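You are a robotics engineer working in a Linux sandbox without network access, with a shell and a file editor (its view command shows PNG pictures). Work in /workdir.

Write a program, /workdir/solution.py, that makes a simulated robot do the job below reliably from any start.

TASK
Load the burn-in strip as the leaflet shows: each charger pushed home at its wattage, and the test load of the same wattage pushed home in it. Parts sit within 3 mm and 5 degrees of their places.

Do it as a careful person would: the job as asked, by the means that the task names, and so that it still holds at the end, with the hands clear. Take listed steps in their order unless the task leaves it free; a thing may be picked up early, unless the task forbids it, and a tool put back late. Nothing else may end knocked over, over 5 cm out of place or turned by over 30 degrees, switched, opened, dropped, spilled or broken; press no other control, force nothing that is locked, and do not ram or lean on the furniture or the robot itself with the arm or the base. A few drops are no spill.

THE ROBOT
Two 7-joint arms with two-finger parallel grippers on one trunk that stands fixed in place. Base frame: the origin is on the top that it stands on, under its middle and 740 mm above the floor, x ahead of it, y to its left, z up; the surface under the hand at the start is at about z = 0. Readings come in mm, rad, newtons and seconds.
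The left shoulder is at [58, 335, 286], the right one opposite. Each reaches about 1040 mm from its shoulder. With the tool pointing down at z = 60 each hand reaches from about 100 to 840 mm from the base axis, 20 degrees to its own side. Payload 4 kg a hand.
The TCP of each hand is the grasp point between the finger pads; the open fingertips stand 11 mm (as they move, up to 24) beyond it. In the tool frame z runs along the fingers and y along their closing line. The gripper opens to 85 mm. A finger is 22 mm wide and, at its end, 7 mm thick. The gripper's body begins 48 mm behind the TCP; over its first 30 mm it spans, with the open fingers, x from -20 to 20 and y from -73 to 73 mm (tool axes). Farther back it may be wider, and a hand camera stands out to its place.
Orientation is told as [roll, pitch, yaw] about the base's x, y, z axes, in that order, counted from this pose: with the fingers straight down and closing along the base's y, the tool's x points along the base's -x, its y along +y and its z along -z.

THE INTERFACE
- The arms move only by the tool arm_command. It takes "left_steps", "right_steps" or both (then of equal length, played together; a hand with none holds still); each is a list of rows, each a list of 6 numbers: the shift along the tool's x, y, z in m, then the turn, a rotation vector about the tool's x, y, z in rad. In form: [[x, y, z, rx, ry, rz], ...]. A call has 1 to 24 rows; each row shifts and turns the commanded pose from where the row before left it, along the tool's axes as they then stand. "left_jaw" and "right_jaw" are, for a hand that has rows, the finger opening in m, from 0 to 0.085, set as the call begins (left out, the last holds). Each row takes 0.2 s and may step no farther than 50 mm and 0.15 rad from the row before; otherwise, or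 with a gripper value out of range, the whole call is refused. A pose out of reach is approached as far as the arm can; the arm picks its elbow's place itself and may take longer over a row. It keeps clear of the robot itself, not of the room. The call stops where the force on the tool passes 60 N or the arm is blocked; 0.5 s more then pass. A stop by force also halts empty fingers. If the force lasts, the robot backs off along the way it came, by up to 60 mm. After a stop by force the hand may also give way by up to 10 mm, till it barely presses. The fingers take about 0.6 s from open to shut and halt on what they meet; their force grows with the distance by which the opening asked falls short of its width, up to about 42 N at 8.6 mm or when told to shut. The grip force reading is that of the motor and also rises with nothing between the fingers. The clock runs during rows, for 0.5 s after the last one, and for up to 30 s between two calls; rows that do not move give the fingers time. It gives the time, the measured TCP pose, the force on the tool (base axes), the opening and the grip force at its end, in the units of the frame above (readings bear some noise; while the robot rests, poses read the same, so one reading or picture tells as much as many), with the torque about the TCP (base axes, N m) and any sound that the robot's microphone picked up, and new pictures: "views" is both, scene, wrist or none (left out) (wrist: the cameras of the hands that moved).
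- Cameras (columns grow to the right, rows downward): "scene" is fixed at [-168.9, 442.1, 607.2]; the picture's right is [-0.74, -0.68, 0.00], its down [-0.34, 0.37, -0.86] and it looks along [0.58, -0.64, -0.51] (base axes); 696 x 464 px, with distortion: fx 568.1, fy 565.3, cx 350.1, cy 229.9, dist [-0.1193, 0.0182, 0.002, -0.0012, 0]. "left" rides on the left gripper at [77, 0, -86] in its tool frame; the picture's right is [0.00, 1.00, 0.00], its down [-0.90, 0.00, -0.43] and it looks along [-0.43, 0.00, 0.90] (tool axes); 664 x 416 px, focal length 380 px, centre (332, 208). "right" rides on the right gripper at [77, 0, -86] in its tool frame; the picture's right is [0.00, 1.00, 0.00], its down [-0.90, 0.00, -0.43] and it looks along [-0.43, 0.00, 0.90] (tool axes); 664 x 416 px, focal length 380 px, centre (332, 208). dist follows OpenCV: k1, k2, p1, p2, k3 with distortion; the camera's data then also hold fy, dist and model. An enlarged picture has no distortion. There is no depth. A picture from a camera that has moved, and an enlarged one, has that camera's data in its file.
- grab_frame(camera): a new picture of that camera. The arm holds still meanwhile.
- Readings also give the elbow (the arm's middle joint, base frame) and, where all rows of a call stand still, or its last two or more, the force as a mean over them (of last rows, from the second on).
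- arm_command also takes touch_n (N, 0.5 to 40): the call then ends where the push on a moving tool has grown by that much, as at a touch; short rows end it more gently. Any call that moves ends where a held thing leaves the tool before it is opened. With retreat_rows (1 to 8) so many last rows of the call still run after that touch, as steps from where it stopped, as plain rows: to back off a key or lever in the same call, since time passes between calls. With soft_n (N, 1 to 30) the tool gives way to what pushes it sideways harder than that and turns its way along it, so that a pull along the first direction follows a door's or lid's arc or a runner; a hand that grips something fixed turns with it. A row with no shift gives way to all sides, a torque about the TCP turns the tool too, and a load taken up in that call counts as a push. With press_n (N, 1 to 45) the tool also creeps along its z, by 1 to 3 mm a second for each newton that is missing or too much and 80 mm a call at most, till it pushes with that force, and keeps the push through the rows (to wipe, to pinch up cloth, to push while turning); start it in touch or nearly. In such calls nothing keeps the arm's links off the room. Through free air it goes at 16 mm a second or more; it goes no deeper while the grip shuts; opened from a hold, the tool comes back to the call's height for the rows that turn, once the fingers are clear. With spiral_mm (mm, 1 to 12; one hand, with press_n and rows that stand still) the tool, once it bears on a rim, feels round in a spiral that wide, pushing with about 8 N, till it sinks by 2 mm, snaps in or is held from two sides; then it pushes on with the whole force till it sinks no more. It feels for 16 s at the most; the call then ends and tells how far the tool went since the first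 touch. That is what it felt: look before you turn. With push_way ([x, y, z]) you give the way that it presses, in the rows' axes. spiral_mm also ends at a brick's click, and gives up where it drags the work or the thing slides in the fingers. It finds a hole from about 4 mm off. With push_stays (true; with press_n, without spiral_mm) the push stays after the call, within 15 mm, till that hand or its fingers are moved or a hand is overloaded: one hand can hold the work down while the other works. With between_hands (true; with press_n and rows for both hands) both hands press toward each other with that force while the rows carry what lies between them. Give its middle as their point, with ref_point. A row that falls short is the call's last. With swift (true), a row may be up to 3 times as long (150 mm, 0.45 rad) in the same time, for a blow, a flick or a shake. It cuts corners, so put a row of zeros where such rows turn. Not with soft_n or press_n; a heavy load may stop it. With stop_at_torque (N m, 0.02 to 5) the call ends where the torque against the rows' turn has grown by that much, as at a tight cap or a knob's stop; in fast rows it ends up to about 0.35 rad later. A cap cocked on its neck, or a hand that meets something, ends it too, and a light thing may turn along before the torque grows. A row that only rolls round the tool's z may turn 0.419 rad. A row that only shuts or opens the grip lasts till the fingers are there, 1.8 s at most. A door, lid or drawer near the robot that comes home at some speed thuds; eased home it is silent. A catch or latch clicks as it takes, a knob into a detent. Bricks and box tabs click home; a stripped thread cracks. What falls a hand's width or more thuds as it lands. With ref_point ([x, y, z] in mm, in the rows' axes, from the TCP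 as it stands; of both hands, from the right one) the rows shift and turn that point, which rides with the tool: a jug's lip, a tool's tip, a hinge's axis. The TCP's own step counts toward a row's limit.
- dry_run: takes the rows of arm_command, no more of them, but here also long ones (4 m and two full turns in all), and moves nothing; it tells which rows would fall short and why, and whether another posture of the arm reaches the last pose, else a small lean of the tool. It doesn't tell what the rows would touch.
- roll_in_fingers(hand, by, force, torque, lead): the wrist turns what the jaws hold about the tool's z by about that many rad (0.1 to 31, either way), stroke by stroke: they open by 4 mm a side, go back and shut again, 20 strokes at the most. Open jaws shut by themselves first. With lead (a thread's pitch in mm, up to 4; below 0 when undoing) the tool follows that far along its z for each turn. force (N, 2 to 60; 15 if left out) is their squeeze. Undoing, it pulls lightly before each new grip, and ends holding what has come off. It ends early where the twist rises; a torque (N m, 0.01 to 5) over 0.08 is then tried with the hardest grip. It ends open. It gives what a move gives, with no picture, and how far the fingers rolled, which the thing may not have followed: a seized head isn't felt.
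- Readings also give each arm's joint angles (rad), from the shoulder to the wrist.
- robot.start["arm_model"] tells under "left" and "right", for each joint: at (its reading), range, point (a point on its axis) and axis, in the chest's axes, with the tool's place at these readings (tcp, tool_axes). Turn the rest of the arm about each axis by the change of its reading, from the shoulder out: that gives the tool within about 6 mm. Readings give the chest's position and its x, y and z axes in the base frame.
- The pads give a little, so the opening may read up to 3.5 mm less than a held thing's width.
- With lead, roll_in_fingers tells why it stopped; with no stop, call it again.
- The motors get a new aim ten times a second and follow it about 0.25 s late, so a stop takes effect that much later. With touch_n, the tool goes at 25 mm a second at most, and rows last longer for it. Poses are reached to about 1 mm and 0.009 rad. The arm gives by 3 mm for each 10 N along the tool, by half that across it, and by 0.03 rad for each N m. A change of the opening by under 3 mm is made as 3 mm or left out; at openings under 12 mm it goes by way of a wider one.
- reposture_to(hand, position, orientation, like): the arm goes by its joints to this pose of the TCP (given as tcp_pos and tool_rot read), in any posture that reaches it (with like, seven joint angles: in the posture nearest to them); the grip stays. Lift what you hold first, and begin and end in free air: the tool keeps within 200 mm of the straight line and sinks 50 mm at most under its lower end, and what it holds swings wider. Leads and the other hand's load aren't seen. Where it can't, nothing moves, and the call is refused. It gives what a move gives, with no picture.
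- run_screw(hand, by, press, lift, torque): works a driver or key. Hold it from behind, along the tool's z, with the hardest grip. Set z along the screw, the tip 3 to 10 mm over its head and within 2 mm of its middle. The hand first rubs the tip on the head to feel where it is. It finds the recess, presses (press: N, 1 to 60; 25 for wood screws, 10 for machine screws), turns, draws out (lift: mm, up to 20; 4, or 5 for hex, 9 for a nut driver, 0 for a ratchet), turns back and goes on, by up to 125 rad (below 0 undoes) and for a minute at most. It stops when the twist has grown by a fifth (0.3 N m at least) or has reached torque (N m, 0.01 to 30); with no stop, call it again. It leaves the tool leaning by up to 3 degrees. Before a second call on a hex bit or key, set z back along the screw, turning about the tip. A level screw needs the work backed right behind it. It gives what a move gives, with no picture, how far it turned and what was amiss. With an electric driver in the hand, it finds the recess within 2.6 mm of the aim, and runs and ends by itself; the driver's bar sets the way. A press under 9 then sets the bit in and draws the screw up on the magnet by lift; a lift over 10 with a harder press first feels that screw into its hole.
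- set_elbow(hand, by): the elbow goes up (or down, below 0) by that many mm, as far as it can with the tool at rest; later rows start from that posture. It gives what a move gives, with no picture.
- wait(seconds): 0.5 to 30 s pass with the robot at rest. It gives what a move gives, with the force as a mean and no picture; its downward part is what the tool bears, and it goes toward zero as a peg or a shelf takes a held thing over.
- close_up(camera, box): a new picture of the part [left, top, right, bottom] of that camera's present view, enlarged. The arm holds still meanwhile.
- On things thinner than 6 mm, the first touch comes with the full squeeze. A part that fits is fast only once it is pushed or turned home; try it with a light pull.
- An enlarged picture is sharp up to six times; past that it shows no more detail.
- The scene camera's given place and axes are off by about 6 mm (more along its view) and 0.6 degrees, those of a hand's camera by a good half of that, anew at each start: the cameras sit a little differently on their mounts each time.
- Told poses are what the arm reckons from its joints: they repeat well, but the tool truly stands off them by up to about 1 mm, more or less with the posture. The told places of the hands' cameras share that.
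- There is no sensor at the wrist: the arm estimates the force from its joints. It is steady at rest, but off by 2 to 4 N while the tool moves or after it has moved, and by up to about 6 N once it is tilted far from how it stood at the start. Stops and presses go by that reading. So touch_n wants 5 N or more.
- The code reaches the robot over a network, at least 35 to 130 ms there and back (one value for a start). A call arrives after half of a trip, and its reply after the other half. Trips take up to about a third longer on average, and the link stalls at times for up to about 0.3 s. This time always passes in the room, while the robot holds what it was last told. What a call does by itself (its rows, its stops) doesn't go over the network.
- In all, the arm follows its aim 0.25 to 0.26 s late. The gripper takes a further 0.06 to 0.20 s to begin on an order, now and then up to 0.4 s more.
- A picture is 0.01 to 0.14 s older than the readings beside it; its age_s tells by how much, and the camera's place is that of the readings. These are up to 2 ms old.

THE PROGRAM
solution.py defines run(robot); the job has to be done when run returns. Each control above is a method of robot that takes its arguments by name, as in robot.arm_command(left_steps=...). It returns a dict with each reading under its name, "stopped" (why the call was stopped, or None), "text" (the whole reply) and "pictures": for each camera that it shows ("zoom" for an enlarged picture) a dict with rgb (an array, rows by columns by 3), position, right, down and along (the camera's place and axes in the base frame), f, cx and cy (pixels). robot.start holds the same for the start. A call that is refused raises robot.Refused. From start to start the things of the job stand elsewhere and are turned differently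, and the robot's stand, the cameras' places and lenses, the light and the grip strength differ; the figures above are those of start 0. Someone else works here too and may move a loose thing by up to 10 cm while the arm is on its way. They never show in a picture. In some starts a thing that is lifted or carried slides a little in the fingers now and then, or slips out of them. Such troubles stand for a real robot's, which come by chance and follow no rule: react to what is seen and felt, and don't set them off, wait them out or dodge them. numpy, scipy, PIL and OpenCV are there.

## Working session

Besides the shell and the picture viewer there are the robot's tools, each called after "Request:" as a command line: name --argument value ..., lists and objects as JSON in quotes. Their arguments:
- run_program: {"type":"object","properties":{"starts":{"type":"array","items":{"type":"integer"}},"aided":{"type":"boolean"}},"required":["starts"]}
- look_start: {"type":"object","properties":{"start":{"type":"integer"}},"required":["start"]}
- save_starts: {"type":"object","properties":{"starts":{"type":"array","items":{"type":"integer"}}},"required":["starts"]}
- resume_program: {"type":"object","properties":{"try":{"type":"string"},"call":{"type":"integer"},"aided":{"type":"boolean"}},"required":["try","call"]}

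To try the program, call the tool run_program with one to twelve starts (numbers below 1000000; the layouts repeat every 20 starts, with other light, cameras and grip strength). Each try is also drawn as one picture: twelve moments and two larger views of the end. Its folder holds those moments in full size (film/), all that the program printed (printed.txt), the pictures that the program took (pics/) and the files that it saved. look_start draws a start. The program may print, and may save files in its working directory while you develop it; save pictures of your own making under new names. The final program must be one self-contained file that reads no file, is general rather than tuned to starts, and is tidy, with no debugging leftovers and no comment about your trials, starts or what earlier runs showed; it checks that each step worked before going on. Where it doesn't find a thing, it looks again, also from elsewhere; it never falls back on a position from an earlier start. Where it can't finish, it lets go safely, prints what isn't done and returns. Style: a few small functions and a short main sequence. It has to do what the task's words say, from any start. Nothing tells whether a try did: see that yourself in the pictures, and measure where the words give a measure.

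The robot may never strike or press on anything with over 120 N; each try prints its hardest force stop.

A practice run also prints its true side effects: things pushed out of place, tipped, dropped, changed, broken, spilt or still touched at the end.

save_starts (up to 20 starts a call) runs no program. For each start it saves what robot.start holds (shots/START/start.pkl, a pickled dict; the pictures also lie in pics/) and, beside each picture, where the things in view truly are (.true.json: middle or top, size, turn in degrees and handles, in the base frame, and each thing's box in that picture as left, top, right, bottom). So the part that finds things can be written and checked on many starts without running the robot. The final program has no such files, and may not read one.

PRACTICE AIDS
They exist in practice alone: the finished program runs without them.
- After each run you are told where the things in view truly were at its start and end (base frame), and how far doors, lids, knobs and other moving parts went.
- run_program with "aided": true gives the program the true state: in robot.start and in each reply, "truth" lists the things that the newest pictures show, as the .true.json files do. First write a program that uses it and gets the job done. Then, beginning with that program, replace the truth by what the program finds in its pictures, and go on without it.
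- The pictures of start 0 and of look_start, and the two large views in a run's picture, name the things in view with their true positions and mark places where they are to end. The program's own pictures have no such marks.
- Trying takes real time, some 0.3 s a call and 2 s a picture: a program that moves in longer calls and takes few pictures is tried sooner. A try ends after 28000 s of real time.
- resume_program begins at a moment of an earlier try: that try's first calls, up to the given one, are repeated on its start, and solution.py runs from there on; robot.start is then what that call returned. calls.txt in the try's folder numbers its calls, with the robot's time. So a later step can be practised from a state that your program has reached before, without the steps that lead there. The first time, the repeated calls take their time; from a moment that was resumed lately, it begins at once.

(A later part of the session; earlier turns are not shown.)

```bash
cd /workdir && sed -n 820,1199p solution.py
```

```text
    twins = [place @ middle @ pose(turn=(flip, 0, 0)) @ yawed(roll) @ inv(middle)
             for flip, roll in product((0, np.pi), (0, np.pi / 2))]
    shifts = grid(spread(6, 1.5), spread(6, 1.5), spread(12, 1.5)) @ place[:3, :3].T
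    return match(shape, [(twin, shifts) for twin in twins], views, LOOSE, 1.5, prior=at_rest)


def settled(part, place):
    """A measured pose, turned least from how the part stood, and set flat or upright if it nearly is."""
    place = min((place, place @ yawed(np.pi)), key=lambda twin: norm(turn_of(inv(part.pocket) @ twin)))
    axis = place[:3, np.abs(place[2, :3]).argmax()]
    lean = np.cross(axis, UP) * np.sign(axis[2])
    return turned(place, apply(place, part.shape.middle), lean) if norm(lean) < 0.1 else place


def find(bench, part):
    """Look over the bench for the part, and closely at each spot where it may be."""
    bench.hand.set_jaw(85)
    for leeway in (0.45, 3):
        overviews = take_views(bench, overview_poses(bench))
        locate_fixtures(bench, overviews)
        for spot in suspects(bench, part, overviews, leeway):
            views = views_round(bench, part, spot)
            score, place = examine(bench, part, spot, views) if views else (0, None)
            if score > 0.56:
                part.place, part.lost = settled(part, place), False
                return
    raise DeadEnd("it is not to be found")


# ---------------------------------------------------------------- choosing a grip

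LEANS = np.radians([0, 10, -10, 20, -20, 32, -32, 45, -45, 58, -58])
PLAIN = list(product(spread(14, 7), [0]))   # slides along the part and skews to its faces
CRAMPED = list(product(spread(24, 3), np.radians([0, 20, -20, 45, -45])))
STANDOFF = 45
FINGERTIPS = np.array([0, 0, 24])
FREE_SPOTS = [(40, -245, 0), (40, 245, 0)]   # on the pallet, beyond the ends of the strip
PLUGGED, STANDING, LYING, INVERTED = range(4)
RESTS = {STANDING: [np.eye(4)],
         LYING: [pose(turn=(np.pi / 2, 0, 0)) @ yawed(quarter * np.pi / 2) for quarter in range(4)],
         INVERTED: [pose(turn=(np.pi, 0, 0))]}


class Grip:
    """A way to take a part: the jaw's widths and, in the part's frame, the tool's poses.

    Fingers that come at a skew turn the part into line as they close.
    """

    def __init__(self, shape, axis, lean, slide, room, skew):
        self.open_at = self.tool = np.eye(4)   # before and after the fingers close
        self.width = shape.widths[axis]
        self.open = (self.width + 22 * abs(np.sin(skew))) / np.cos(skew) + 2 * room
        self.least = (HEIGHT if axis == 2 else self.width) - 3.5
        self.firm = not slide and not skew and 20 < self.width < HEIGHT
        self.cost = (abs(lean) + 2 * abs(skew) + (room < 8) + abs(slide) / 20
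                     + (self.width != max(shape.widths[:2])) * (0.6 + axis / 4))


def cover(shape, tool):
    """The share of a part that lies between the pads; tool is in the part's frame."""
    x, _, z = apply(inv(tool) @ shape.boxes[0], grid(*[spread(0.9, 0.2)] * 3)).T
    return np.mean((np.abs(x) < 11) & (z < 22) & (z > -14))


def grips(shape, place, obstacles, variants):
    """The ways in which the open fingers fit round a part as it stands or lies."""
    everything = np.concatenate([obstacles, place @ shape.cores])
    for axis, sign, lean, room, (slide, skew) in product(range(3), (1, -1), LEANS, (8, 3), variants):
        grip = Grip(shape, axis, lean, slide, room, skew)
        middle = apply(place, (0, 0, 30 if axis < 2 else HEIGHT - grip.width / 2))
        in_line = turned(place, middle, skew * UP)
        closing = sign * in_line[:3, axis]
        if abs(closing[2]) > 0.75 or grip.open > 85:
            continue
        upward = unit(UP - closing[2] * closing)
        tool = np.eye(4)
        tool[:3] = np.array([np.cross(upward, closing), closing, -upward, middle]).T
        tool = tool @ pose((slide, 0, 0), (0, lean, 0)) @ pose((0, 0, -8))
        opened, shut = hand_boxes(grip.open), hand_boxes(grip.width)[[0, 3]]
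        while (share := cover(shape, inv(in_line) @ tool)) > 0.15:
            lacking = 1.8 - min(gap(tool @ opened, everything), gap(tool @ shut, obstacles))
            if lacking < 0:
                if gap(pose(20 * upward) @ tool @ opened, obstacles) > 1:
                    grip.open_at, grip.tool = inv(place) @ tool, inv(in_line) @ tool
                    grip.firm, grip.cost = grip.firm and share > 0.4, grip.cost - 2 * share
                    yield grip
                break
            tool = pose((int(lacking) + 1) * upward) @ tool


def destinations(bench, part, kind):
    """Poses of the part in its socket, either way round, or at rest on a free spot."""
    if kind == PLUGGED:
        return [bench.strip @ part.socket @ yawed(flip) for flip in (0, np.pi)]
    places = []
    for spot, eighth, attitude in product(FREE_SPOTS, range(8), RESTS[kind]):
        place = pose(spot, eighth * np.pi / 4 * UP) @ attitude @ pose(-part.shape.middle)
        heights = (place @ part.shape.boxes)[:, 2]
        places.append(bench.pallet @ raised(place, (np.abs(heights[:, :3]).sum(1) - heights[:, 3]).max()))
    return places


def options(bench, place, choice, goals, kind):
    """The pairs of a grip and a goal's number that are within reach, the handiest first."""
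    found = []
    for grip, (number, goal) in product(choice, enumerate(goals)):
        pick, put = place @ grip.open_at, goal @ grip.tool
        lean = np.arccos(np.clip(-put[2, 2], -1, 1))
        if (grip.firm and lean < 0.4 if kind == PLUGGED else lean < 1.05) and bench.admits(put):
            twist = abs(stance_of(pick)[5] + 0.7) + abs(stance_of(put)[5] + 0.7)
            effort = 2 * lean + 3 * number if kind == PLUGGED else lean + norm((put - pick)[:3, 3]) / 400
            found.append((grip.cost + effort + 0.05 * twist, grip, number))
    return [option[1:] for option in sorted(found, key=lambda option: option[0])]


def plan(bench, part, place, worst=INVERTED, variants=PLAIN):
    """A grip and a goal that bring the part from a place nearer to being plugged in, or None."""
    obstacles = bench.obstacles(part)
    choice = [grip for grip in grips(part.shape, place, obstacles, variants)
              if bench.admits(place @ grip.open_at)
              and not any(is_near(place @ grip.open_at, bad, 10, 0.25) for bad in part.bad_grips)]
    choice = sorted(choice, key=lambda grip: grip.cost)[:700]
    for kind in range(worst + 1):
        goals, ruled_out = destinations(bench, part, kind), set()
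        for grip, number in options(bench, place, choice, goals, kind):
            pick, put, boxes = place @ grip.open_at, goals[number] @ grip.tool, hand_boxes(grip.open)
            way = (number, *grip.tool[:3, 1:3].round(1).flat)
            if ({number, way} & ruled_out
                    or gap(put @ boxes, obstacles) < 1 or gap(put @ boxes[6:], obstacles) < 6):
                continue
            if not bench.hand.can_visit([raised(pick, STANDOFF), pick, raised(put, STANDOFF), put]):
                ruled_out.add(way)
            elif kind == PLUGGED or plan(bench, part, goals[number], kind - 1):
                return grip, goals[number], kind
            else:
                ruled_out.add(number)
    return None


# ---------------------------------------------------------------- handling a part

AIMS = [(0, 0), (0, 0), (0.9, 0), (-0.9, 0), (0, 0.9), (0, -0.9)]
FIRM, HARD = 30, 48   # N: the push on a part that has snapped in, and the most on one that has not


def abandon(bench, part, grip, reason):
    part.bad_grips.append(part.place @ grip.open_at)
    bench.hand.set_jaw(grip.open)
    raise Trouble(reason)


def pick(bench, part, grip):
    """Look at the part from just above, grip it and lift it."""
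    hand = bench.hand
    closing = (part.place @ grip.open_at)[:3, 1]
    upward = unit(UP - closing[2] * closing)
    hand.set_jaw(grip.open)
    travel(bench, pose(STANDOFF * upward) @ part.place @ grip.open_at)
    sight(bench, part)
    tool = part.place @ grip.open_at
    hand.move(pose((STANDOFF - 5) * upward) @ tool)
    if hand.move(tool, 5, touch_n=10) and not is_near(hand.place, tool, 3, 0.05):
        abandon(bench, part, grip, "the fingers met something on the way down")
    hand.set_jaw(0)
    if not grip.least < hand.opening < grip.open - 3.5:
        abandon(bench, part, grip, "the fingers did not close on it")
    hand.held_width = hand.opening
    out = part.place[:3, 2] if part.place[2, 2] > 0.8 else UP
    stances = [stance_of(place, hand.stance[5]) for place in (
        pose(part.plug * out) @ tool, pose(part.plug * out + CLEARANCE * UP) @ tool)]
    if hand.follow(stances, 10, touch_n=10):
        hand.move(tool, 5, touch_n=10)
        abandon(bench, part, grip, "it does not come up")


def pose_in_hand(bench, part, held):
    """Measure where the part sits in the fingers, in which it may have slid and turned."""
    hand = bench.hand
    part.place, axes = hand.place @ held, hand.place[:3, :3]
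    view = hand.look([], part.middle, 62)
    shifts = grid(spread(12, 1), [0], spread(16, 1)) @ axes.T - 8 * UP
    guesses = [(turned(part.place, part.middle, axes[:, 1] * angle), shifts) for angle in spread(0.5, 0.05)]
    score, part.place = match(part.shape, guesses, [view], (4, 0.5, 4, 0.004, 0.1, 0.01), 1, axes,
                              prior=lambda place: 1 - 0.3 * norm(turn_of(inv(hand.place @ held) @ place)))
    if score < 0.55:
        raise Trouble("it is not to be seen in the fingers")
    return inv(hand.place) @ part.place


def measure_socket(bench, part, seat):
    """The pose of the part's home; seat is where that should be in the strip's frame."""
    track_strip(bench, part)
    home = bench.strip @ seat
    if part.host:
        part.host.place = bench.strip @ part.host.socket
        sight(bench, part.host)
        home[:3, 3] = apply(part.host.place, HEIGHT * UP)
    return home


def touch_beside(bench, part, held, seat):
    """Rest the plug's tip just behind its socket; returns the part's pose in the tool, and its home.

    With both on one face, the picture tells exactly how far the tip is from the socket.
    """
    hand = bench.hand
    for _ in range(3):
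        home = bench.strip @ seat
        away = unit((home - hand.camera)[:3, 3] * [1, 1, 0])
        tool = pose(8 * away + part.plug * UP) @ home @ inv(held)
        hand.move(raised(tool, 7), 5, touch_n=8)
        touched = hand.move(raised(tool, -8), 1.5, touch_n=6)
        expected = apply(hand.place @ held, part.shape.tip)
        held = pose_in_hand(bench, part, held)
        tip = apply(part.place, part.shape.tip)
        if touched and norm(tip - expected) < 5:
            home = measure_socket(bench, part, seat)
            ray = tip - hand.camera[:3, 3]
            return inv(hand.place) @ pose(ray * (home[2, 3] - tip[2]) / ray[2]) @ part.place, home
        hand.rise(15)
    raise Trouble("its plug did not come to rest on the socket's face")


def lower_in(hand, tip, mouth):
    """Steer a point of the tool down into a mouth; returns whether it went in."""
    limit = hand.push + 12
    for _ in range(15):
        error = mouth - apply(hand.place, tip)
        if error[2] > 2.5 or hand.push > limit:
            break
        steering = 0.7 * error[:2] * (error[2] < -0.5)
        hand.move(pose((*steering, -1.7)) @ hand.place, touch_n=40)
    return error[2] > 1.2


def enter(bench, part, held, seat):
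    """Get the plug's tip into its socket; returns the part's pose in the tool, and its home."""
    hand = bench.hand
    for _ in range(3):
        travel(bench, raised(bench.strip @ seat @ inv(held), part.plug + CLEARANCE), part, held)
        held = pose_in_hand(bench, part, held)
        for aim in AIMS * track_strip(bench, part):
            held, home = touch_beside(bench, part, held, seat)
            hand.snapped = False
            hand.rise(4)
            hand.move(raised(home @ inv(held), part.plug + 6), 5, touch_n=8)
            if lower_in(hand, apply(held, part.shape.tip), apply(home, (*aim, 0))):
                return held, home
            hand.rise(8)
        locate_fixtures(bench, take_views(bench, overview_poses(bench)[:2], part, held), part)
    raise Trouble("its plug did not go into the socket")


def push(hand, point, bottom):
    """Push down in steps, at most until a point of the tool is that low, then take the load off.

    Returns whether that was enough to drive a part home.
    """
    for _ in range(25):
        if hand.push > (FIRM if hand.snapped else HARD) or apply(hand.place, point)[2] < bottom:
            break
        hand.rise(-2, touch_n=40)
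    enough = hand.push > (FIRM - 5 if hand.snapped else HARD)
    hand.rise(0.27 * max(hand.push, 0), touch_n=40)
    return enough


def plug_in(bench, part, held, seat):
    """Put the part that the fingers hold into its socket and push it home."""
    held, home = enter(bench, part, held, seat)
    part.pushed = push(bench.hand, held[:3, 3], home[2, 3] - 2)
    if bench.hand.snapped:
        part.place = home
    else:
        pose_in_hand(bench, part, held)
        if not bench.is_entered(part):
            raise Trouble("its plug is not in the socket")


def set_down(bench, part, held, goal):
    tool = goal @ inv(held)
    travel(bench, raised(tool, CLEARANCE), part, held)
    if bench.hand.move(raised(tool, -3), 2, touch_n=6):
        bench.hand.rise(1)
    part.place = goal


def release(bench, part, opening):
    """Let go, lift the hand clear and look how the part stands."""
    bench.hand.set_jaw(opening)
    bench.hand.rise(STANDOFF)
    if bench.is_entered(part):
        track_strip(bench)
        sight(bench, part, spread(14, 2), lift=5)


def move_part(bench, part):
    """Plug the part in or, if no grip allows that, put it down where it can be gripped anew."""
    untwist(bench)
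    chosen = plan(bench, part, part.place) or plan(bench, part, part.place, variants=CRAMPED)
    if not chosen:
        part.bad_grips.clear()
        raise DeadEnd("the fingers have no room to take it")
    grip, goal, kind = chosen
    seat, held = inv(bench.strip) @ goal, inv(grip.tool)
    pick(bench, part, grip)
    if kind == PLUGGED:
        plug_in(bench, part, held, seat)
    else:
        set_down(bench, part, held, goal)
    release(bench, part, grip.open)


def press_home(bench, part):
    """Press an entered part the rest of the way with the closed fingertips."""
    hand = bench.hand
    top = bench.strip @ part.socket @ pose(HEIGHT * UP)
    above = bench.offset(part)[1]
    for tool in (tool_above(top, FINGERTIPS, yaw) for yaw in (-np.pi / 2, 0, -np.pi)):
        if gap(tool @ np.delete(hand_boxes(0), [0, 3], 0), bench.obstacles()) > 5 and hand.can_visit([tool]):
            break
    hand.set_jaw(0)
    travel(bench, raised(tool, above + 15))
    hand.snapped = False
    hand.move(tool, 3, touch_n=7)
    part.pushed = push(hand, FINGERTIPS, top[2, 3] - 4)
    hand.rise(10)
    release(bench, part, 50)


def let_go(bench):
    """Set down whatever the fingers hold, on the lane, and lift the hand clear."""
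    hand = bench.hand
    if hand.held_width:
        hand.held_width = None
        if not hand.rise(40, touch_n=10):
            spot = apply(inv(bench.pallet), hand.place[:3, 3])
            hand.move(pose(apply(bench.pallet, (LANE, *spot[1:])) - hand.place[:3, 3]) @ hand.place, touch_n=10)
            hand.rise(20 - spot[2], 5, touch_n=6)
        hand.set_jaw(min(hand.opening + 12, 85))
    hand.rise(max(190 - hand.place[2, 3], 0), touch_n=30)


def fit(bench, part):
    """Get a part home from wherever it is. After any trouble it is looked for afresh."""
    dead_ends = 0
    for _ in range(40):
        try:
            if part.lost:
                find(bench, part)
            elif bench.is_entered(part):
                press_home(bench, part)
            else:
                move_part(bench, part)
        except Trouble as trouble:
            print(f"{part.name}: {trouble}")
            let_go(bench)
            if not part.lost:
                part.place = pose(bench.hand.place[:3, 3])
            part.lost, part.pushed = True, False
            dead_ends += isinstance(trouble, DeadEnd)
        if bench.is_home(part) or dead_ends == 3:
            return


def run(robot):
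    bench = Bench(Hand(robot, "right"))
    try:
        park(Hand(robot, "left"))
        survey(bench)
        identify(bench)
        for part in bench.parts:
            if not part.host or bench.is_home(part.host):
                fit(bench, part)
        travel(bench, overview_poses(bench)[0], exact=False)
    except Trouble as trouble:
        print(f"Stopped: {trouble}")
    missing = [part.name for part in bench.parts if not bench.is_home(part)]
    print("Not done: " + ", ".join(missing) if missing else "All chargers and test loads are home.")
```

Request:
run_program --starts '[200,201,202,204,206,208,209,211,213,216,225,230]' --aided false

```text
start 200: the program ran to its end; ended at 491 s after 422 calls; force stops 0; side effects: none; picture: runs/021_start200/film.png
truly, at the start (base frame, mm): white charger middle [262.0, -55.0, 44.0], turned -90.0 degrees; gold test load middle [262.0, -254.0, 41.0], turned -90.0 degrees; black charger middle [262.0, 125.0, 44.0], turned -90.0 degrees; red test load middle [262.0, -422.0, 41.0], turned -90.0 degrees; blue charger middle [262.0, -115.0, 44.0], turned -90.0 degrees; silver test load middle [262.0, -198.0, 41.0], turned -90.0 degrees; pink charger middle [262.0, 5.0, 44.0], turned -90.0 degrees; purple test load middle [262.0, -366.0, 41.0], turned -90.0 degrees; green charger middle [262.0, 65.0, 44.0], turned -90.0 degrees; orange test load middle [262.0, -310.0, 41.0], turned -90.0 degrees; burn-in leaflet middle [588.0, -238.0, 133.0], turned -93.0 degrees; burn-in strip middle [388.0, -150.0, 33.0], turned -90.0 degrees; burn-in pallet middle [330.0, -150.0, 16.0], turned -90.0 degrees; blue t-shirt middle [306.0, 453.0, 44.0], its own corners (two of the hem, then the upper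 outer ends) [[213.0, 445.0, 3.0], [317.0, 471.0, 2.0], [226.0, 328.0, 12.0], [239.0, 512.0, 1.0]], the middle of its top edge [416.0, 422.0, 4.0], 12% lying open
truly, at the end (base frame, mm): white charger middle [398.0, -29.0, 67.0], turned -90.0 degrees; gold test load middle [398.0, -29.0, 113.0], turned -90.0 degrees; black charger middle [398.0, -89.0, 67.0], turned -90.0 degrees; red test load middle [398.0, -89.0, 113.0], turned -90.0 degrees; blue charger middle [398.0, -149.0, 67.0], turned -90.0 degrees; silver test load middle [398.0, -149.0, 113.0], turned -90.0 degrees; pink charger middle [398.0, -209.0, 67.0], turned -90.0 degrees; purple test load middle [398.0, -209.0, 113.0], turned -90.0 degrees; green charger middle [398.0, -269.0, 67.0], turned -90.0 degrees; orange test load middle [398.0, -269.0, 113.0], turned -91.0 degrees; blue t-shirt middle [306.0, 453.0, 44.0], its own corners (two of the hem, then the upper outer ends) [[213.0, 445.0, 3.0], [317.0, 471.0, 2.0], [226.0, 328.0, 12.0], [239.0, 512.0, 1.0]], the middle of its top edge [416.0, 422.0, 4.0], 12% lying open; burn-in strip middle [390.0, -149.0, 33.0], turned -90.0 degrees; burn-in pallet middle [331.0, -149.0, 16.0], turned -90.0 degrees; burn-in leaflet middle [588.0, -238.0, 133.0], turned -93.0 degrees
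All chargers and test loads are home.

start 201: the program ran to its end; ended at 483 s after 420 calls; force stops 0; side effects: none; picture: runs/021_start201/film.png
truly, at the start (base frame, mm): white charger middle [262.0, -105.0, 44.0], turned -90.0 degrees; gold test load middle [262.0, -304.0, 41.0], turned -90.0 degrees; black charger middle [262.0, 75.0, 44.0], turned -90.0 degrees; red test load middle [262.0, -472.0, 41.0], turned -90.0 degrees; blue charger middle [262.0, -165.0, 44.0], turned -90.0 degrees; silver test load middle [262.0, -248.0, 41.0], turned -90.0 degrees; pink charger middle [262.0, -45.0, 44.0], turned -90.0 degrees; purple test load middle [262.0, -416.0, 41.0], turned -90.0 degrees; green charger middle [262.0, 15.0, 44.0], turned -90.0 degrees; orange test load middle [262.0, -360.0, 41.0], turned -90.0 degrees; burn-in leaflet middle [599.0, -154.0, 133.0], turned -94.0 degrees; burn-in strip middle [388.0, -200.0, 33.0], turned -90.0 degrees; burn-in pallet middle [330.0, -200.0, 16.0], turned -90.0 degrees; parts bin middle [625.0, -650.0, 63.0], turned -90.0 degrees
truly, at the end (base frame, mm): white charger middle [398.0, -79.0, 67.0], turned -90.0 degrees; gold test load middle [398.0, -79.0, 113.0], turned -90.0 degrees; black charger middle [398.0, -139.0, 67.0], turned -90.0 degrees; red test load middle [398.0, -139.0, 113.0], turned -89.0 degrees; blue charger middle [398.0, -199.0, 67.0], turned -90.0 degrees; silver test load middle [398.0, -199.0, 113.0], turned -90.0 degrees; pink charger middle [398.0, -259.0, 67.0], turned -90.0 degrees; purple test load middle [398.0, -259.0, 113.0], turned -90.0 degrees; green charger middle [398.0, -319.0, 67.0], turned -90.0 degrees; orange test load middle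 [398.0, -319.0, 113.0], turned -90.0 degrees; blue t-shirt middle [307.0, 403.0, 44.0], its own corners (two of the hem, then the upper outer ends) [[213.0, 395.0, 3.0], [317.0, 421.0, 2.0], [226.0, 278.0, 12.0], [239.0, 462.0, 1.0]], the middle of its top edge [416.0, 372.0, 4.0], 12% lying open; burn-in strip middle [390.0, -199.0, 33.0], turned -90.0 degrees; burn-in pallet middle [331.0, -200.0, 16.0], turned -90.0 degrees; burn-in leaflet middle [599.0, -154.0, 133.0], turned -94.0 degrees
All chargers and test loads are home.

start 202: the program ran to its end; ended at 468 s after 415 calls; force stops 0; side effects: none; picture: runs/021_start202/film.png
truly, at the start (base frame, mm): white charger middle [262.0, -55.0, 44.0], turned -90.0 degrees; gold test load middle [262.0, -254.0, 41.0], turned -90.0 degrees; black charger middle [262.0, 125.0, 44.0], turned -90.0 degrees; red test load middle [262.0, -422.0, 41.0], turned -90.0 degrees; blue charger middle [262.0, -115.0, 44.0], turned -90.0 degrees; silver test load middle [262.0, -198.0, 41.0], turned -90.0 degrees; pink charger middle [262.0, 5.0, 44.0], turned -90.0 degrees; purple test load middle [262.0, -366.0, 41.0], turned -90.0 degrees; green charger middle [262.0, 65.0, 44.0], turned -90.0 degrees; orange test load middle [262.0, -310.0, 41.0], turned -90.0 degrees; burn-in strip middle [388.0, -150.0, 33.0], turned -90.0 degrees; burn-in leaflet middle [592.0, -131.0, 133.0], turned -90.0 degrees; burn-in pallet middle [330.0, -150.0, 16.0], turned -90.0 degrees
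truly, at the end (base frame, mm): white charger middle [398.0, -29.0, 67.0], turned -90.0 degrees; gold test load middle [398.0, -29.0, 113.0], turned -90.0 degrees; black charger middle [398.0, -89.0, 67.0], turned -90.0 degrees; red test load middle [398.0, -89.0, 113.0], turned -90.0 degrees; blue charger middle [398.0, -149.0, 67.0], turned -90.0 degrees; silver test load middle [398.0, -149.0, 113.0], turned -90.0 degrees; pink charger middle [398.0, -209.0, 67.0], turned -90.0 degrees; purple test load middle [398.0, -209.0, 113.0], turned -90.0 degrees; green charger middle [398.0, -269.0, 67.0], turned -90.0 degrees; orange test load middle [398.0, -269.0, 113.0], turned -90.0 degrees; blue t-shirt middle [307.0, 453.0, 44.0], its own corners (two of the hem, then the upper outer ends) [[213.0, 445.0, 3.0], [317.0, 471.0, 2.0], [226.0, 328.0, 12.0], [239.0, 512.0, 1.0]], the middle of its top edge [416.0, 421.0, 4.0], 12% lying open; burn-in strip middle [389.0, -149.0, 33.0], turned -90.0 degrees; burn-in pallet middle [331.0, -150.0, 16.0], turned -90.0 degrees; burn-in leaflet middle [592.0, -131.0, 133.0], turned -90.0 degrees
All chargers and test loads are home.

start 204: the program ran to its end; ended at 482 s after 421 calls; force stops 0; side effects: none; picture: runs/021_start204/film.png
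truly, at the start (base frame, mm): white charger middle [262.0, 45.0, 44.0], turned -90.0 degrees; gold test load middle [262.0, -154.0, 41.0], turned -90.0 degrees; black charger middle [262.0, 225.0, 44.0], turned -90.0 degrees; red test load middle [262.0, -322.0, 41.0], turned -90.0 degrees; blue charger middle [262.0, -15.0, 44.0], turned -90.0 degrees; silver test load middle [262.0, -98.0, 41.0], turned -90.0 degrees; pink charger middle [262.0, 105.0, 44.0], turned -90.0 degrees; purple test load middle [262.0, -266.0, 41.0], turned -90.0 degrees; green charger middle [262.0, 165.0, 44.0], turned -90.0 degrees; orange test load middle [262.0, -210.0, 41.0], turned -90.0 degrees; burn-in leaflet middle [603.0, -126.0, 133.0], turned -91.0 degrees; burn-in strip middle [388.0, -50.0, 33.0], turned -90.0 degrees; burn-in pallet middle [330.0, -50.0, 16.0], turned -90.0 degrees; blue t-shirt middle [306.0, 553.0, 44.0], its own corners (two of the hem, then the upper outer ends) [[213.0, 545.0, 3.0], [317.0, 571.0, 2.0], [226.0, 428.0, 12.0], [238.0, 612.0, 1.0]], the middle of its top edge [416.0, 522.0, 4.0], 12% lying open
truly, at the end (base frame, mm): white charger middle [397.0, 71.0, 67.0], turned -90.0 degrees; gold test load middle [397.0, 71.0, 113.0], turned -90.0 degrees; black charger middle [398.0, 11.0, 67.0], turned -90.0 degrees; red test load middle [398.0, 11.0, 113.0], turned -90.0 degrees; blue charger middle [398.0, -49.0, 67.0], turned -90.0 degrees; silver test load middle [398.0, -49.0, 113.0], turned -89.0 degrees; pink charger middle [398.0, -109.0, 67.0], turned -90.0 degrees; purple test load middle [398.0, -109.0, 113.0], turned -90.0 degrees; green charger middle [398.0, -169.0, 67.0], turned -90.0 degrees; orange test load middle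 [398.0, -169.0, 113.0], turned -90.0 degrees; burn-in strip middle [389.0, -49.0, 33.0], turned -90.0 degrees; burn-in pallet middle [331.0, -49.0, 16.0], turned -90.0 degrees; blue t-shirt middle [306.0, 553.0, 44.0], its own corners (two of the hem, then the upper outer ends) [[213.0, 545.0, 3.0], [317.0, 571.0, 2.0], [226.0, 428.0, 12.0], [238.0, 612.0, 1.0]], the middle of its top edge [416.0, 522.0, 4.0], 12% lying open; burn-in leaflet middle [603.0, -126.0, 133.0], turned -91.0 degrees
All chargers and test loads are home.

start 206: the program ran to its end; ended at 525 s after 424 calls; force stops 0; side effects: none; picture: runs/021_start206/film.png
truly, at the start (base frame, mm): white charger middle [212.0, -155.0, 44.0], turned -90.0 degrees; gold test load middle [212.0, -354.0, 41.0], turned -90.0 degrees; black charger middle [212.0, 25.0, 44.0], turned -90.0 degrees; red test load middle [212.0, -522.0, 41.0], turned -90.0 degrees; blue charger middle [212.0, -215.0, 44.0], turned -90.0 degrees; silver test load middle [212.0, -298.0, 41.0], turned -90.0 degrees; pink charger middle [212.0, -95.0, 44.0], turned -90.0 degrees; purple test load middle [212.0, -466.0, 41.0], turned -90.0 degrees; green charger middle [212.0, -35.0, 44.0], turned -90.0 degrees; orange test load middle [212.0, -410.0, 41.0], turned -90.0 degrees; burn-in leaflet middle [517.0, -195.0, 133.0], turned -90.0 degrees; burn-in strip middle [338.0, -250.0, 33.0], turned -90.0 degrees; burn-in pallet middle [280.0, -250.0, 16.0], turned -90.0 degrees; parts bin middle [575.0, -700.0, 63.0], turned -90.0 degrees
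truly, at the end (base frame, mm): white charger middle [347.0, -130.0, 67.0], turned -90.0 degrees; gold test load middle [347.0, -129.0, 113.0], turned -90.0 degrees; black charger middle [347.0, -190.0, 67.0], turned -90.0 degrees; red test load middle [347.0, -189.0, 113.0], turned -90.0 degrees; blue charger middle [347.0, -250.0, 67.0], turned -90.0 degrees; silver test load middle [347.0, -249.0, 113.0], turned -90.0 degrees; pink charger middle [348.0, -310.0, 67.0], turned -90.0 degrees; purple test load middle [347.0, -309.0, 113.0], turned -90.0 degrees; green charger middle [348.0, -370.0, 67.0], turned -90.0 degrees; orange test load middle [348.0, -369.0, 113.0], turned -90.0 degrees; burn-in strip middle [339.0, -250.0, 33.0], turned -90.0 degrees; blue t-shirt middle [257.0, 353.0, 44.0], its own corners (two of the hem, then the upper outer ends) [[163.0, 345.0, 3.0], [267.0, 371.0, 2.0], [176.0, 228.0, 12.0], [189.0, 412.0, 1.0]], the middle of its top edge [366.0, 321.0, 4.0], 12% lying open; burn-in pallet middle [281.0, -250.0, 16.0], turned -90.0 degrees; burn-in leaflet middle [517.0, -195.0, 133.0], turned -90.0 degrees
All chargers and test loads are home.

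start 208: the program ran to its end; ended at 620 s after 492 calls; force stops 0; side effects: none; picture: runs/021_start208/film.png
truly, at the start (base frame, mm): white charger middle [262.0, 45.0, 44.0], turned -90.0 degrees; gold test load middle [262.0, -154.0, 41.0], turned -90.0 degrees; black charger middle [262.0, 225.0, 44.0], turned -90.0 degrees; red test load middle [262.0, -322.0, 41.0], turned -90.0 degrees; blue charger middle [262.0, -15.0, 44.0], turned -90.0 degrees; silver test load middle [262.0, -98.0, 41.0], turned -90.0 degrees; pink charger middle [262.0, 105.0, 44.0], turned -90.0 degrees; purple test load middle [262.0, -266.0, 41.0], turned -90.0 degrees; green charger middle [262.0, 165.0, 44.0], turned -90.0 degrees; orange test load middle [262.0, -210.0, 41.0], turned -90.0 degrees; burn-in strip middle [388.0, -50.0, 33.0], turned -90.0 degrees; burn-in pallet middle [330.0, -50.0, 16.0], turned -90.0 degrees; burn-in leaflet middle [590.0, -110.0, 133.0], turned -93.0 degrees; blue t-shirt middle [306.0, 553.0, 44.0], its own corners (two of the hem, then the upper outer ends) [[213.0, 545.0, 3.0], [317.0, 571.0, 2.0], [226.0, 428.0, 12.0], [238.0, 612.0, 1.0]], the middle of its top edge [416.0, 522.0, 4.0], 12% lying open
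truly, at the end (base frame, mm): white charger middle [398.0, 71.0, 67.0], turned -90.0 degrees; gold test load middle [398.0, 72.0, 113.0], turned -90.0 degrees; black charger middle [398.0, 11.0, 67.0], turned -90.0 degrees; red test load middle [398.0, 12.0, 113.0], turned -90.0 degrees; blue charger middle [398.0, -49.0, 67.0], turned -90.0 degrees; silver test load middle [398.0, -48.0, 113.0], turned -90.0 degrees; pink charger middle [398.0, -109.0, 67.0], turned -90.0 degrees; purple test load middle [398.0, -108.0, 113.0], turned -90.0 degrees; green charger middle [398.0, -169.0, 67.0], turned -90.0 degrees; orange test load middle [398.0, -168.0, 113.0], turned -90.0 degrees; burn-in strip middle [390.0, -49.0, 33.0], turned -90.0 degrees; burn-in pallet middle [331.0, -49.0, 16.0], turned -90.0 degrees; blue t-shirt middle [306.0, 553.0, 44.0], its own corners (two of the hem, then the upper outer ends) [[213.0, 545.0, 3.0], [317.0, 571.0, 2.0], [226.0, 428.0, 12.0], [238.0, 612.0, 1.0]], the middle of its top edge [416.0, 522.0, 4.0], 12% lying open; burn-in leaflet middle [590.0, -110.0, 133.0], turned -93.0 degrees
12 W gold test load: it slipped out of the fingers
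All chargers and test loads are home.

start 209: the program ran to its end; ended at 559 s after 451 calls; force stops 0; side effects: none; picture: runs/021_start209/film.png
truly, at the start (base frame, mm): white charger middle [262.0, -55.0, 44.0], turned -90.0 degrees; gold test load middle [262.0, -254.0, 41.0], turned -90.0 degrees; black charger middle [262.0, 125.0, 44.0], turned -90.0 degrees; red test load middle [262.0, -422.0, 41.0], turned -90.0 degrees; blue charger middle [262.0, -115.0, 44.0], turned -90.0 degrees; silver test load middle [262.0, -198.0, 41.0], turned -90.0 degrees; pink charger middle [262.0, 5.0, 44.0], turned -90.0 degrees; purple test load middle [262.0, -366.0, 41.0], turned -90.0 degrees; green charger middle [262.0, 65.0, 44.0], turned -90.0 degrees; orange test load middle [262.0, -310.0, 41.0], turned -90.0 degrees; burn-in strip middle [388.0, -150.0, 33.0], turned -90.0 degrees; burn-in leaflet middle [613.0, -101.0, 133.0], turned -85.0 degrees; burn-in pallet middle [330.0, -150.0, 16.0], turned -90.0 degrees; blue t-shirt middle [306.0, 453.0, 44.0], its own corners (two of the hem, then the upper outer ends) [[213.0, 445.0, 3.0], [317.0, 471.0, 2.0], [226.0, 328.0, 12.0], [239.0, 512.0, 1.0]], the middle of its top edge [416.0, 422.0, 4.0], 12% lying open; parts bin middle [625.0, -600.0, 63.0], turned -90.0 degrees
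truly, at the end (base frame, mm): white charger middle [397.0, -29.0, 67.0], turned -90.0 degrees; gold test load middle [397.0, -29.0, 113.0], turned -90.0 degrees; black charger middle [397.0, -89.0, 67.0], turned -90.0 degrees; red test load middle [397.0, -89.0, 113.0], turned -90.0 degrees; blue charger middle [397.0, -149.0, 67.0], turned -90.0 degrees; silver test load middle [397.0, -149.0, 113.0], turned -90.0 degrees; pink charger middle [397.0, -209.0, 67.0], turned -90.0 degrees; purple test load middle [397.0, -209.0, 113.0], turned -90.0 degrees; green charger middle [398.0, -269.0, 67.0], turned -90.0 degrees; orange test load middle [398.0, -269.0, 113.0], turned -90.0 degrees; blue t-shirt middle [306.0, 453.0, 44.0], its own corners (two of the hem, then the upper outer ends) [[213.0, 445.0, 3.0], [317.0, 471.0, 2.0], [226.0, 328.0, 12.0], [239.0, 512.0, 1.0]], the middle of its top edge [416.0, 422.0, 4.0], 12% lying open; burn-in strip middle [389.0, -149.0, 33.0], turned -90.0 degrees; burn-in pallet middle [331.0, -149.0, 16.0], turned -90.0 degrees; burn-in leaflet middle [613.0, -101.0, 133.0], turned -85.0 degrees
12 W gold test load: it slipped out of the fingers
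All chargers and test loads are home.

start 211: the program ran to its end; ended at 504 s after 408 calls; force stops 0; side effects: none; picture: runs/021_start211/film.png
truly, at the start (base frame, mm): white charger middle [212.0, -105.0, 44.0], turned -90.0 degrees; gold test load middle [212.0, -304.0, 41.0], turned -90.0 degrees; black charger middle [212.0, 75.0, 44.0], turned -90.0 degrees; red test load middle [212.0, -472.0, 41.0], turned -90.0 degrees; blue charger middle [212.0, -165.0, 44.0], turned -90.0 degrees; silver test load middle [212.0, -248.0, 41.0], turned -90.0 degrees; pink charger middle [212.0, -45.0, 44.0], turned -90.0 degrees; purple test load middle [212.0, -416.0, 41.0], turned -90.0 degrees; green charger middle [212.0, 15.0, 44.0], turned -90.0 degrees; orange test load middle [212.0, -360.0, 41.0], turned -90.0 degrees; burn-in leaflet middle [530.0, -219.0, 133.0], turned -94.0 degrees; parts bin middle [575.0, -650.0, 63.0], turned -90.0 degrees; burn-in strip middle [338.0, -200.0, 33.0], turned -90.0 degrees
truly, at the end (base frame, mm): white charger middle [347.0, -79.0, 67.0], turned -90.0 degrees; gold test load middle [347.0, -79.0, 113.0], turned -90.0 degrees; black charger middle [347.0, -139.0, 67.0], turned -90.0 degrees; red test load middle [347.0, -139.0, 113.0], turned -89.0 degrees; blue charger middle [347.0, -199.0, 67.0], turned -90.0 degrees; silver test load middle [347.0, -199.0, 113.0], turned -90.0 degrees; pink charger middle [347.0, -259.0, 67.0], turned -90.0 degrees; purple test load middle [347.0, -259.0, 113.0], turned -90.0 degrees; green charger middle [347.0, -319.0, 67.0], turned -90.0 degrees; orange test load middle [347.0, -319.0, 113.0], turned -90.0 degrees; blue t-shirt middle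 [257.0, 403.0, 44.0], its own corners (two of the hem, then the upper outer ends) [[163.0, 395.0, 3.0], [267.0, 421.0, 2.0], [176.0, 278.0, 12.0], [189.0, 462.0, 1.0]], the middle of its top edge [366.0, 371.0, 4.0], 12% lying open; burn-in strip middle [339.0, -199.0, 33.0], turned -90.0 degrees; burn-in pallet middle [281.0, -200.0, 16.0], turned -90.0 degrees; burn-in leaflet middle [530.0, -219.0, 133.0], turned -94.0 degrees
All chargers and test loads are home.

start 213: the program ran to its end; ended at 476 s after 414 calls; force stops 0; side effects: none; picture: runs/021_start213/film.png
truly, at the start (base frame, mm): white charger middle [262.0, -105.0, 44.0], turned -90.0 degrees; gold test load middle [262.0, -304.0, 41.0], turned -90.0 degrees; black charger middle [262.0, 75.0, 44.0], turned -90.0 degrees; red test load middle [262.0, -472.0, 41.0], turned -90.0 degrees; blue charger middle [262.0, -165.0, 44.0], turned -90.0 degrees; silver test load middle [262.0, -248.0, 41.0], turned -90.0 degrees; pink charger middle [262.0, -45.0, 44.0], turned -90.0 degrees; purple test load middle [262.0, -416.0, 41.0], turned -90.0 degrees; green charger middle [262.0, 15.0, 44.0], turned -90.0 degrees; orange test load middle [262.0, -360.0, 41.0], turned -90.0 degrees; burn-in leaflet middle [596.0, -180.0, 133.0], turned -98.0 degrees; burn-in strip middle [388.0, -200.0, 33.0], turned -90.0 degrees; burn-in pallet middle [330.0, -200.0, 16.0], turned -90.0 degrees
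truly, at the end (base frame, mm): white charger middle [397.0, -79.0, 67.0], turned -90.0 degrees; gold test load middle [397.0, -79.0, 113.0], turned -89.0 degrees; black charger middle [397.0, -139.0, 67.0], turned -90.0 degrees; red test load middle [397.0, -139.0, 113.0], turned -90.0 degrees; blue charger middle [397.0, -199.0, 67.0], turned -90.0 degrees; silver test load middle [397.0, -199.0, 113.0], turned -90.0 degrees; pink charger middle [398.0, -259.0, 67.0], turned -90.0 degrees; purple test load middle [398.0, -259.0, 113.0], turned -90.0 degrees; green charger middle [398.0, -319.0, 67.0], turned -90.0 degrees; orange test load middle [398.0, -319.0, 113.0], turned -90.0 degrees; blue t-shirt middle [307.0, 403.0, 44.0], its own corners (two of the hem, then the upper outer ends) [[213.0, 395.0, 3.0], [317.0, 421.0, 2.0], [226.0, 278.0, 12.0], [239.0, 462.0, 1.0]], the middle of its top edge [416.0, 372.0, 4.0], 12% lying open; burn-in strip middle [389.0, -199.0, 33.0], turned -90.0 degrees; burn-in pallet middle [331.0, -199.0, 16.0], turned -90.0 degrees; burn-in leaflet middle [596.0, -180.0, 133.0], turned -98.0 degrees
All chargers and test loads are home.

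start 216: the program ran to its end; ended at 585 s after 464 calls; force stops 0; side effects: none; picture: runs/021_start216/film.png
truly, at the start (base frame, mm): white charger middle [262.0, -55.0, 44.0], turned -90.0 degrees; gold test load middle [262.0, -254.0, 41.0], turned -90.0 degrees; black charger middle [262.0, 125.0, 44.0], turned -90.0 degrees; red test load middle [262.0, -422.0, 41.0], turned -90.0 degrees; blue charger middle [262.0, -115.0, 44.0], turned -90.0 degrees; silver test load middle [262.0, -198.0, 41.0], turned -90.0 degrees; pink charger middle [262.0, 5.0, 44.0], turned -90.0 degrees; purple test load middle [262.0, -366.0, 41.0], turned -90.0 degrees; green charger middle [262.0, 65.0, 44.0], turned -90.0 degrees; orange test load middle [262.0, -310.0, 41.0], turned -90.0 degrees; burn-in leaflet middle [568.0, -97.0, 133.0], turned -90.0 degrees; burn-in strip middle [388.0, -150.0, 33.0], turned -90.0 degrees; burn-in pallet middle [330.0, -150.0, 16.0], turned -90.0 degrees
truly, at the end (base frame, mm): white charger middle [397.0, -29.0, 67.0], turned -90.0 degrees; gold test load middle [397.0, -29.0, 113.0], turned -90.0 degrees; black charger middle [397.0, -89.0, 67.0], turned -90.0 degrees; red test load middle [397.0, -89.0, 113.0], turned -90.0 degrees; blue charger middle [397.0, -149.0, 67.0], turned -90.0 degrees; silver test load middle [397.0, -149.0, 113.0], turned -90.0 degrees; pink charger middle [398.0, -209.0, 67.0], turned -90.0 degrees; purple test load middle [399.0, -209.0, 113.0], turned -90.0 degrees; green charger middle [398.0, -269.0, 67.0], turned -90.0 degrees; orange test load middle [398.0, -268.0, 113.0], turned -90.0 degrees; blue t-shirt middle [306.0, 453.0, 44.0], its own corners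 (two of the hem, then the upper outer ends) [[213.0, 445.0, 3.0], [317.0, 471.0, 2.0], [226.0, 328.0, 12.0], [239.0, 512.0, 1.0]], the middle of its top edge [416.0, 422.0, 4.0], 12% lying open; burn-in strip middle [389.0, -149.0, 33.0], turned -90.0 degrees; burn-in pallet middle [331.0, -149.0, 16.0], turned -90.0 degrees; burn-in leaflet middle [568.0, -97.0, 133.0], turned -90.0 degrees
20 W red test load: it slipped out of the fingers
All chargers and test loads are home.

start 225: the program ran to its end; ended at 807 s after 623 calls; force stops 0; side effects: none; picture: runs/021_start225/film.png
truly, at the start (base frame, mm): white charger middle [212.0, -5.0, 44.0], turned -90.0 degrees; gold test load middle [212.0, -204.0, 41.0], turned -90.0 degrees; black charger middle [212.0, 175.0, 44.0], turned -90.0 degrees; red test load middle [212.0, -372.0, 41.0], turned -90.0 degrees; blue charger middle [212.0, -65.0, 44.0], turned -90.0 degrees; silver test load middle [212.0, -148.0, 41.0], turned -90.0 degrees; pink charger middle [212.0, 55.0, 44.0], turned -90.0 degrees; purple test load middle [212.0, -316.0, 41.0], turned -90.0 degrees; green charger middle [212.0, 115.0, 44.0], turned -90.0 degrees; orange test load middle [212.0, -260.0, 41.0], turned -90.0 degrees; burn-in leaflet middle [560.0, -53.0, 133.0], turned -90.0 degrees; burn-in strip middle [338.0, -100.0, 33.0], turned -90.0 degrees; burn-in pallet middle [280.0, -100.0, 16.0], turned -90.0 degrees; blue t-shirt middle [256.0, 503.0, 44.0], its own corners (two of the hem, then the upper outer ends) [[163.0, 495.0, 3.0], [267.0, 521.0, 2.0], [176.0, 378.0, 12.0], [188.0, 562.0, 1.0]], the middle of its top edge [366.0, 471.0, 4.0], 12% lying open
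truly, at the end (base frame, mm): white charger middle [348.0, 21.0, 67.0], turned -90.0 degrees; gold test load middle [349.0, 21.0, 113.0], turned -90.0 degrees; black charger middle [347.0, -39.0, 67.0], turned -90.0 degrees; red test load middle [347.0, -39.0, 113.0], turned -89.0 degrees; blue charger middle [347.0, -99.0, 67.0], turned -90.0 degrees; silver test load middle [347.0, -99.0, 113.0], turned -90.0 degrees; pink charger middle [347.0, -159.0, 67.0], turned -90.0 degrees; purple test load middle [347.0, -159.0, 113.0], turned -90.0 degrees; green charger middle [348.0, -219.0, 67.0], turned -90.0 degrees; orange test load middle [347.0, -219.0, 113.0], turned -90.0 degrees; burn-in strip middle [339.0, -99.0, 33.0], turned -90.0 degrees; burn-in pallet middle [281.0, -99.0, 16.0], turned -90.0 degrees; blue t-shirt middle [256.0, 503.0, 44.0], its own corners (two of the hem, then the upper outer ends) [[163.0, 495.0, 3.0], [267.0, 521.0, 2.0], [176.0, 378.0, 12.0], [188.0, 562.0, 1.0]], the middle of its top edge [366.0, 471.0, 4.0], 12% lying open; burn-in leaflet middle [560.0, -53.0, 133.0], turned -90.0 degrees
12 W white charger: it slipped out of the fingers
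45 W pink charger: it slipped out of the fingers
45 W pink charger: it slipped out of the fingers
All chargers and test loads are home.

start 230: the program ran to its end; ended at 953 s after 657 calls; force stops 1, the hardest at 60 N; side effects: none; picture: runs/021_start230/film.png
truly, at the start (base frame, mm): white charger middle [262.0, -55.0, 44.0], turned -90.0 degrees; gold test load middle [262.0, -254.0, 41.0], turned -90.0 degrees; black charger middle [262.0, 125.0, 44.0], turned -90.0 degrees; red test load middle [262.0, -422.0, 41.0], turned -90.0 degrees; blue charger middle [262.0, -115.0, 44.0], turned -90.0 degrees; silver test load middle [262.0, -198.0, 41.0], turned -90.0 degrees; pink charger middle [262.0, 5.0, 44.0], turned -90.0 degrees; purple test load middle [262.0, -366.0, 41.0], turned -90.0 degrees; green charger middle [262.0, 65.0, 44.0], turned -90.0 degrees; orange test load middle [262.0, -310.0, 41.0], turned -90.0 degrees; burn-in leaflet middle [605.0, -212.0, 133.0], turned -92.0 degrees; burn-in strip middle [388.0, -150.0, 33.0], turned -90.0 degrees; burn-in pallet middle [330.0, -150.0, 16.0], turned -90.0 degrees; blue t-shirt middle [306.0, 453.0, 44.0], its own corners (two of the hem, then the upper outer ends) [[213.0, 445.0, 3.0], [317.0, 471.0, 2.0], [226.0, 328.0, 12.0], [239.0, 512.0, 1.0]], the middle of its top edge [416.0, 422.0, 4.0], 12% lying open
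truly, at the end (base frame, mm): white charger middle [397.0, -29.0, 67.0], turned -90.0 degrees; gold test load middle [397.0, -29.0, 113.0], turned -90.0 degrees; black charger middle [397.0, -89.0, 67.0], turned -90.0 degrees; red test load middle [397.0, -89.0, 113.0], turned -90.0 degrees; blue charger middle [397.0, -149.0, 67.0], turned -90.0 degrees; silver test load middle [397.0, -149.0, 113.0], turned -90.0 degrees; pink charger middle [398.0, -209.0, 67.0], turned -90.0 degrees; purple test load middle [398.0, -209.0, 113.0], turned -90.0 degrees; green charger middle [398.0, -269.0, 67.0], turned -90.0 degrees; orange test load middle [398.0, -269.0, 113.0], turned -90.0 degrees; blue t-shirt middle [306.0, 453.0, 44.0], its own corners (two of the hem, then the upper outer ends) [[213.0, 445.0, 3.0], [317.0, 471.0, 2.0], [226.0, 328.0, 12.0], [239.0, 512.0, 1.0]], the middle of its top edge [416.0, 422.0, 4.0], 12% lying open; burn-in strip middle [389.0, -149.0, 33.0], turned -90.0 degrees; burn-in pallet middle [331.0, -149.0, 16.0], turned -90.0 degrees; burn-in leaflet middle [605.0, -212.0, 133.0], turned -92.0 degrees
45 W pink charger: it slipped out of the fingers
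45 W pink charger: it slipped out of the fingers
45 W purple test load: it slipped out of the fingers
65 W green charger: it slipped out of the fingers
65 W green charger: it slipped out of the fingers
All chargers and test loads are home.
```

```bash
cd /workdir && ls runs/021_start230 && head -5 runs/021_start230/calls.txt | cut -c1-300; grep -n -i -E "force|stop" runs/021_start230/calls.txt | cut -c1-300 | grep -v -i "touch" | head -20; cat runs/021_start230/printed.txt; ls shots | head -40
```

```text
calls.txt
film
film.png
pics
printed.txt
solution.py
1 2.4 s arm_command
2 4.2 s arm_command
3 4.2 s grab_frame
4 7.1 s arm_command
5 7.1 s grab_frame
45 W pink charger: it slipped out of the fingers
45 W pink charger: it slipped out of the fingers
45 W purple test load: it slipped out of the fingers
65 W green charger: it slipped out of the fingers
65 W green charger: it slipped out of the fingers
All chargers and test loads are home.
0
1
10
11
12
13
14
15
16
17
18
19
2
3
4
5
6
7
8
9
```

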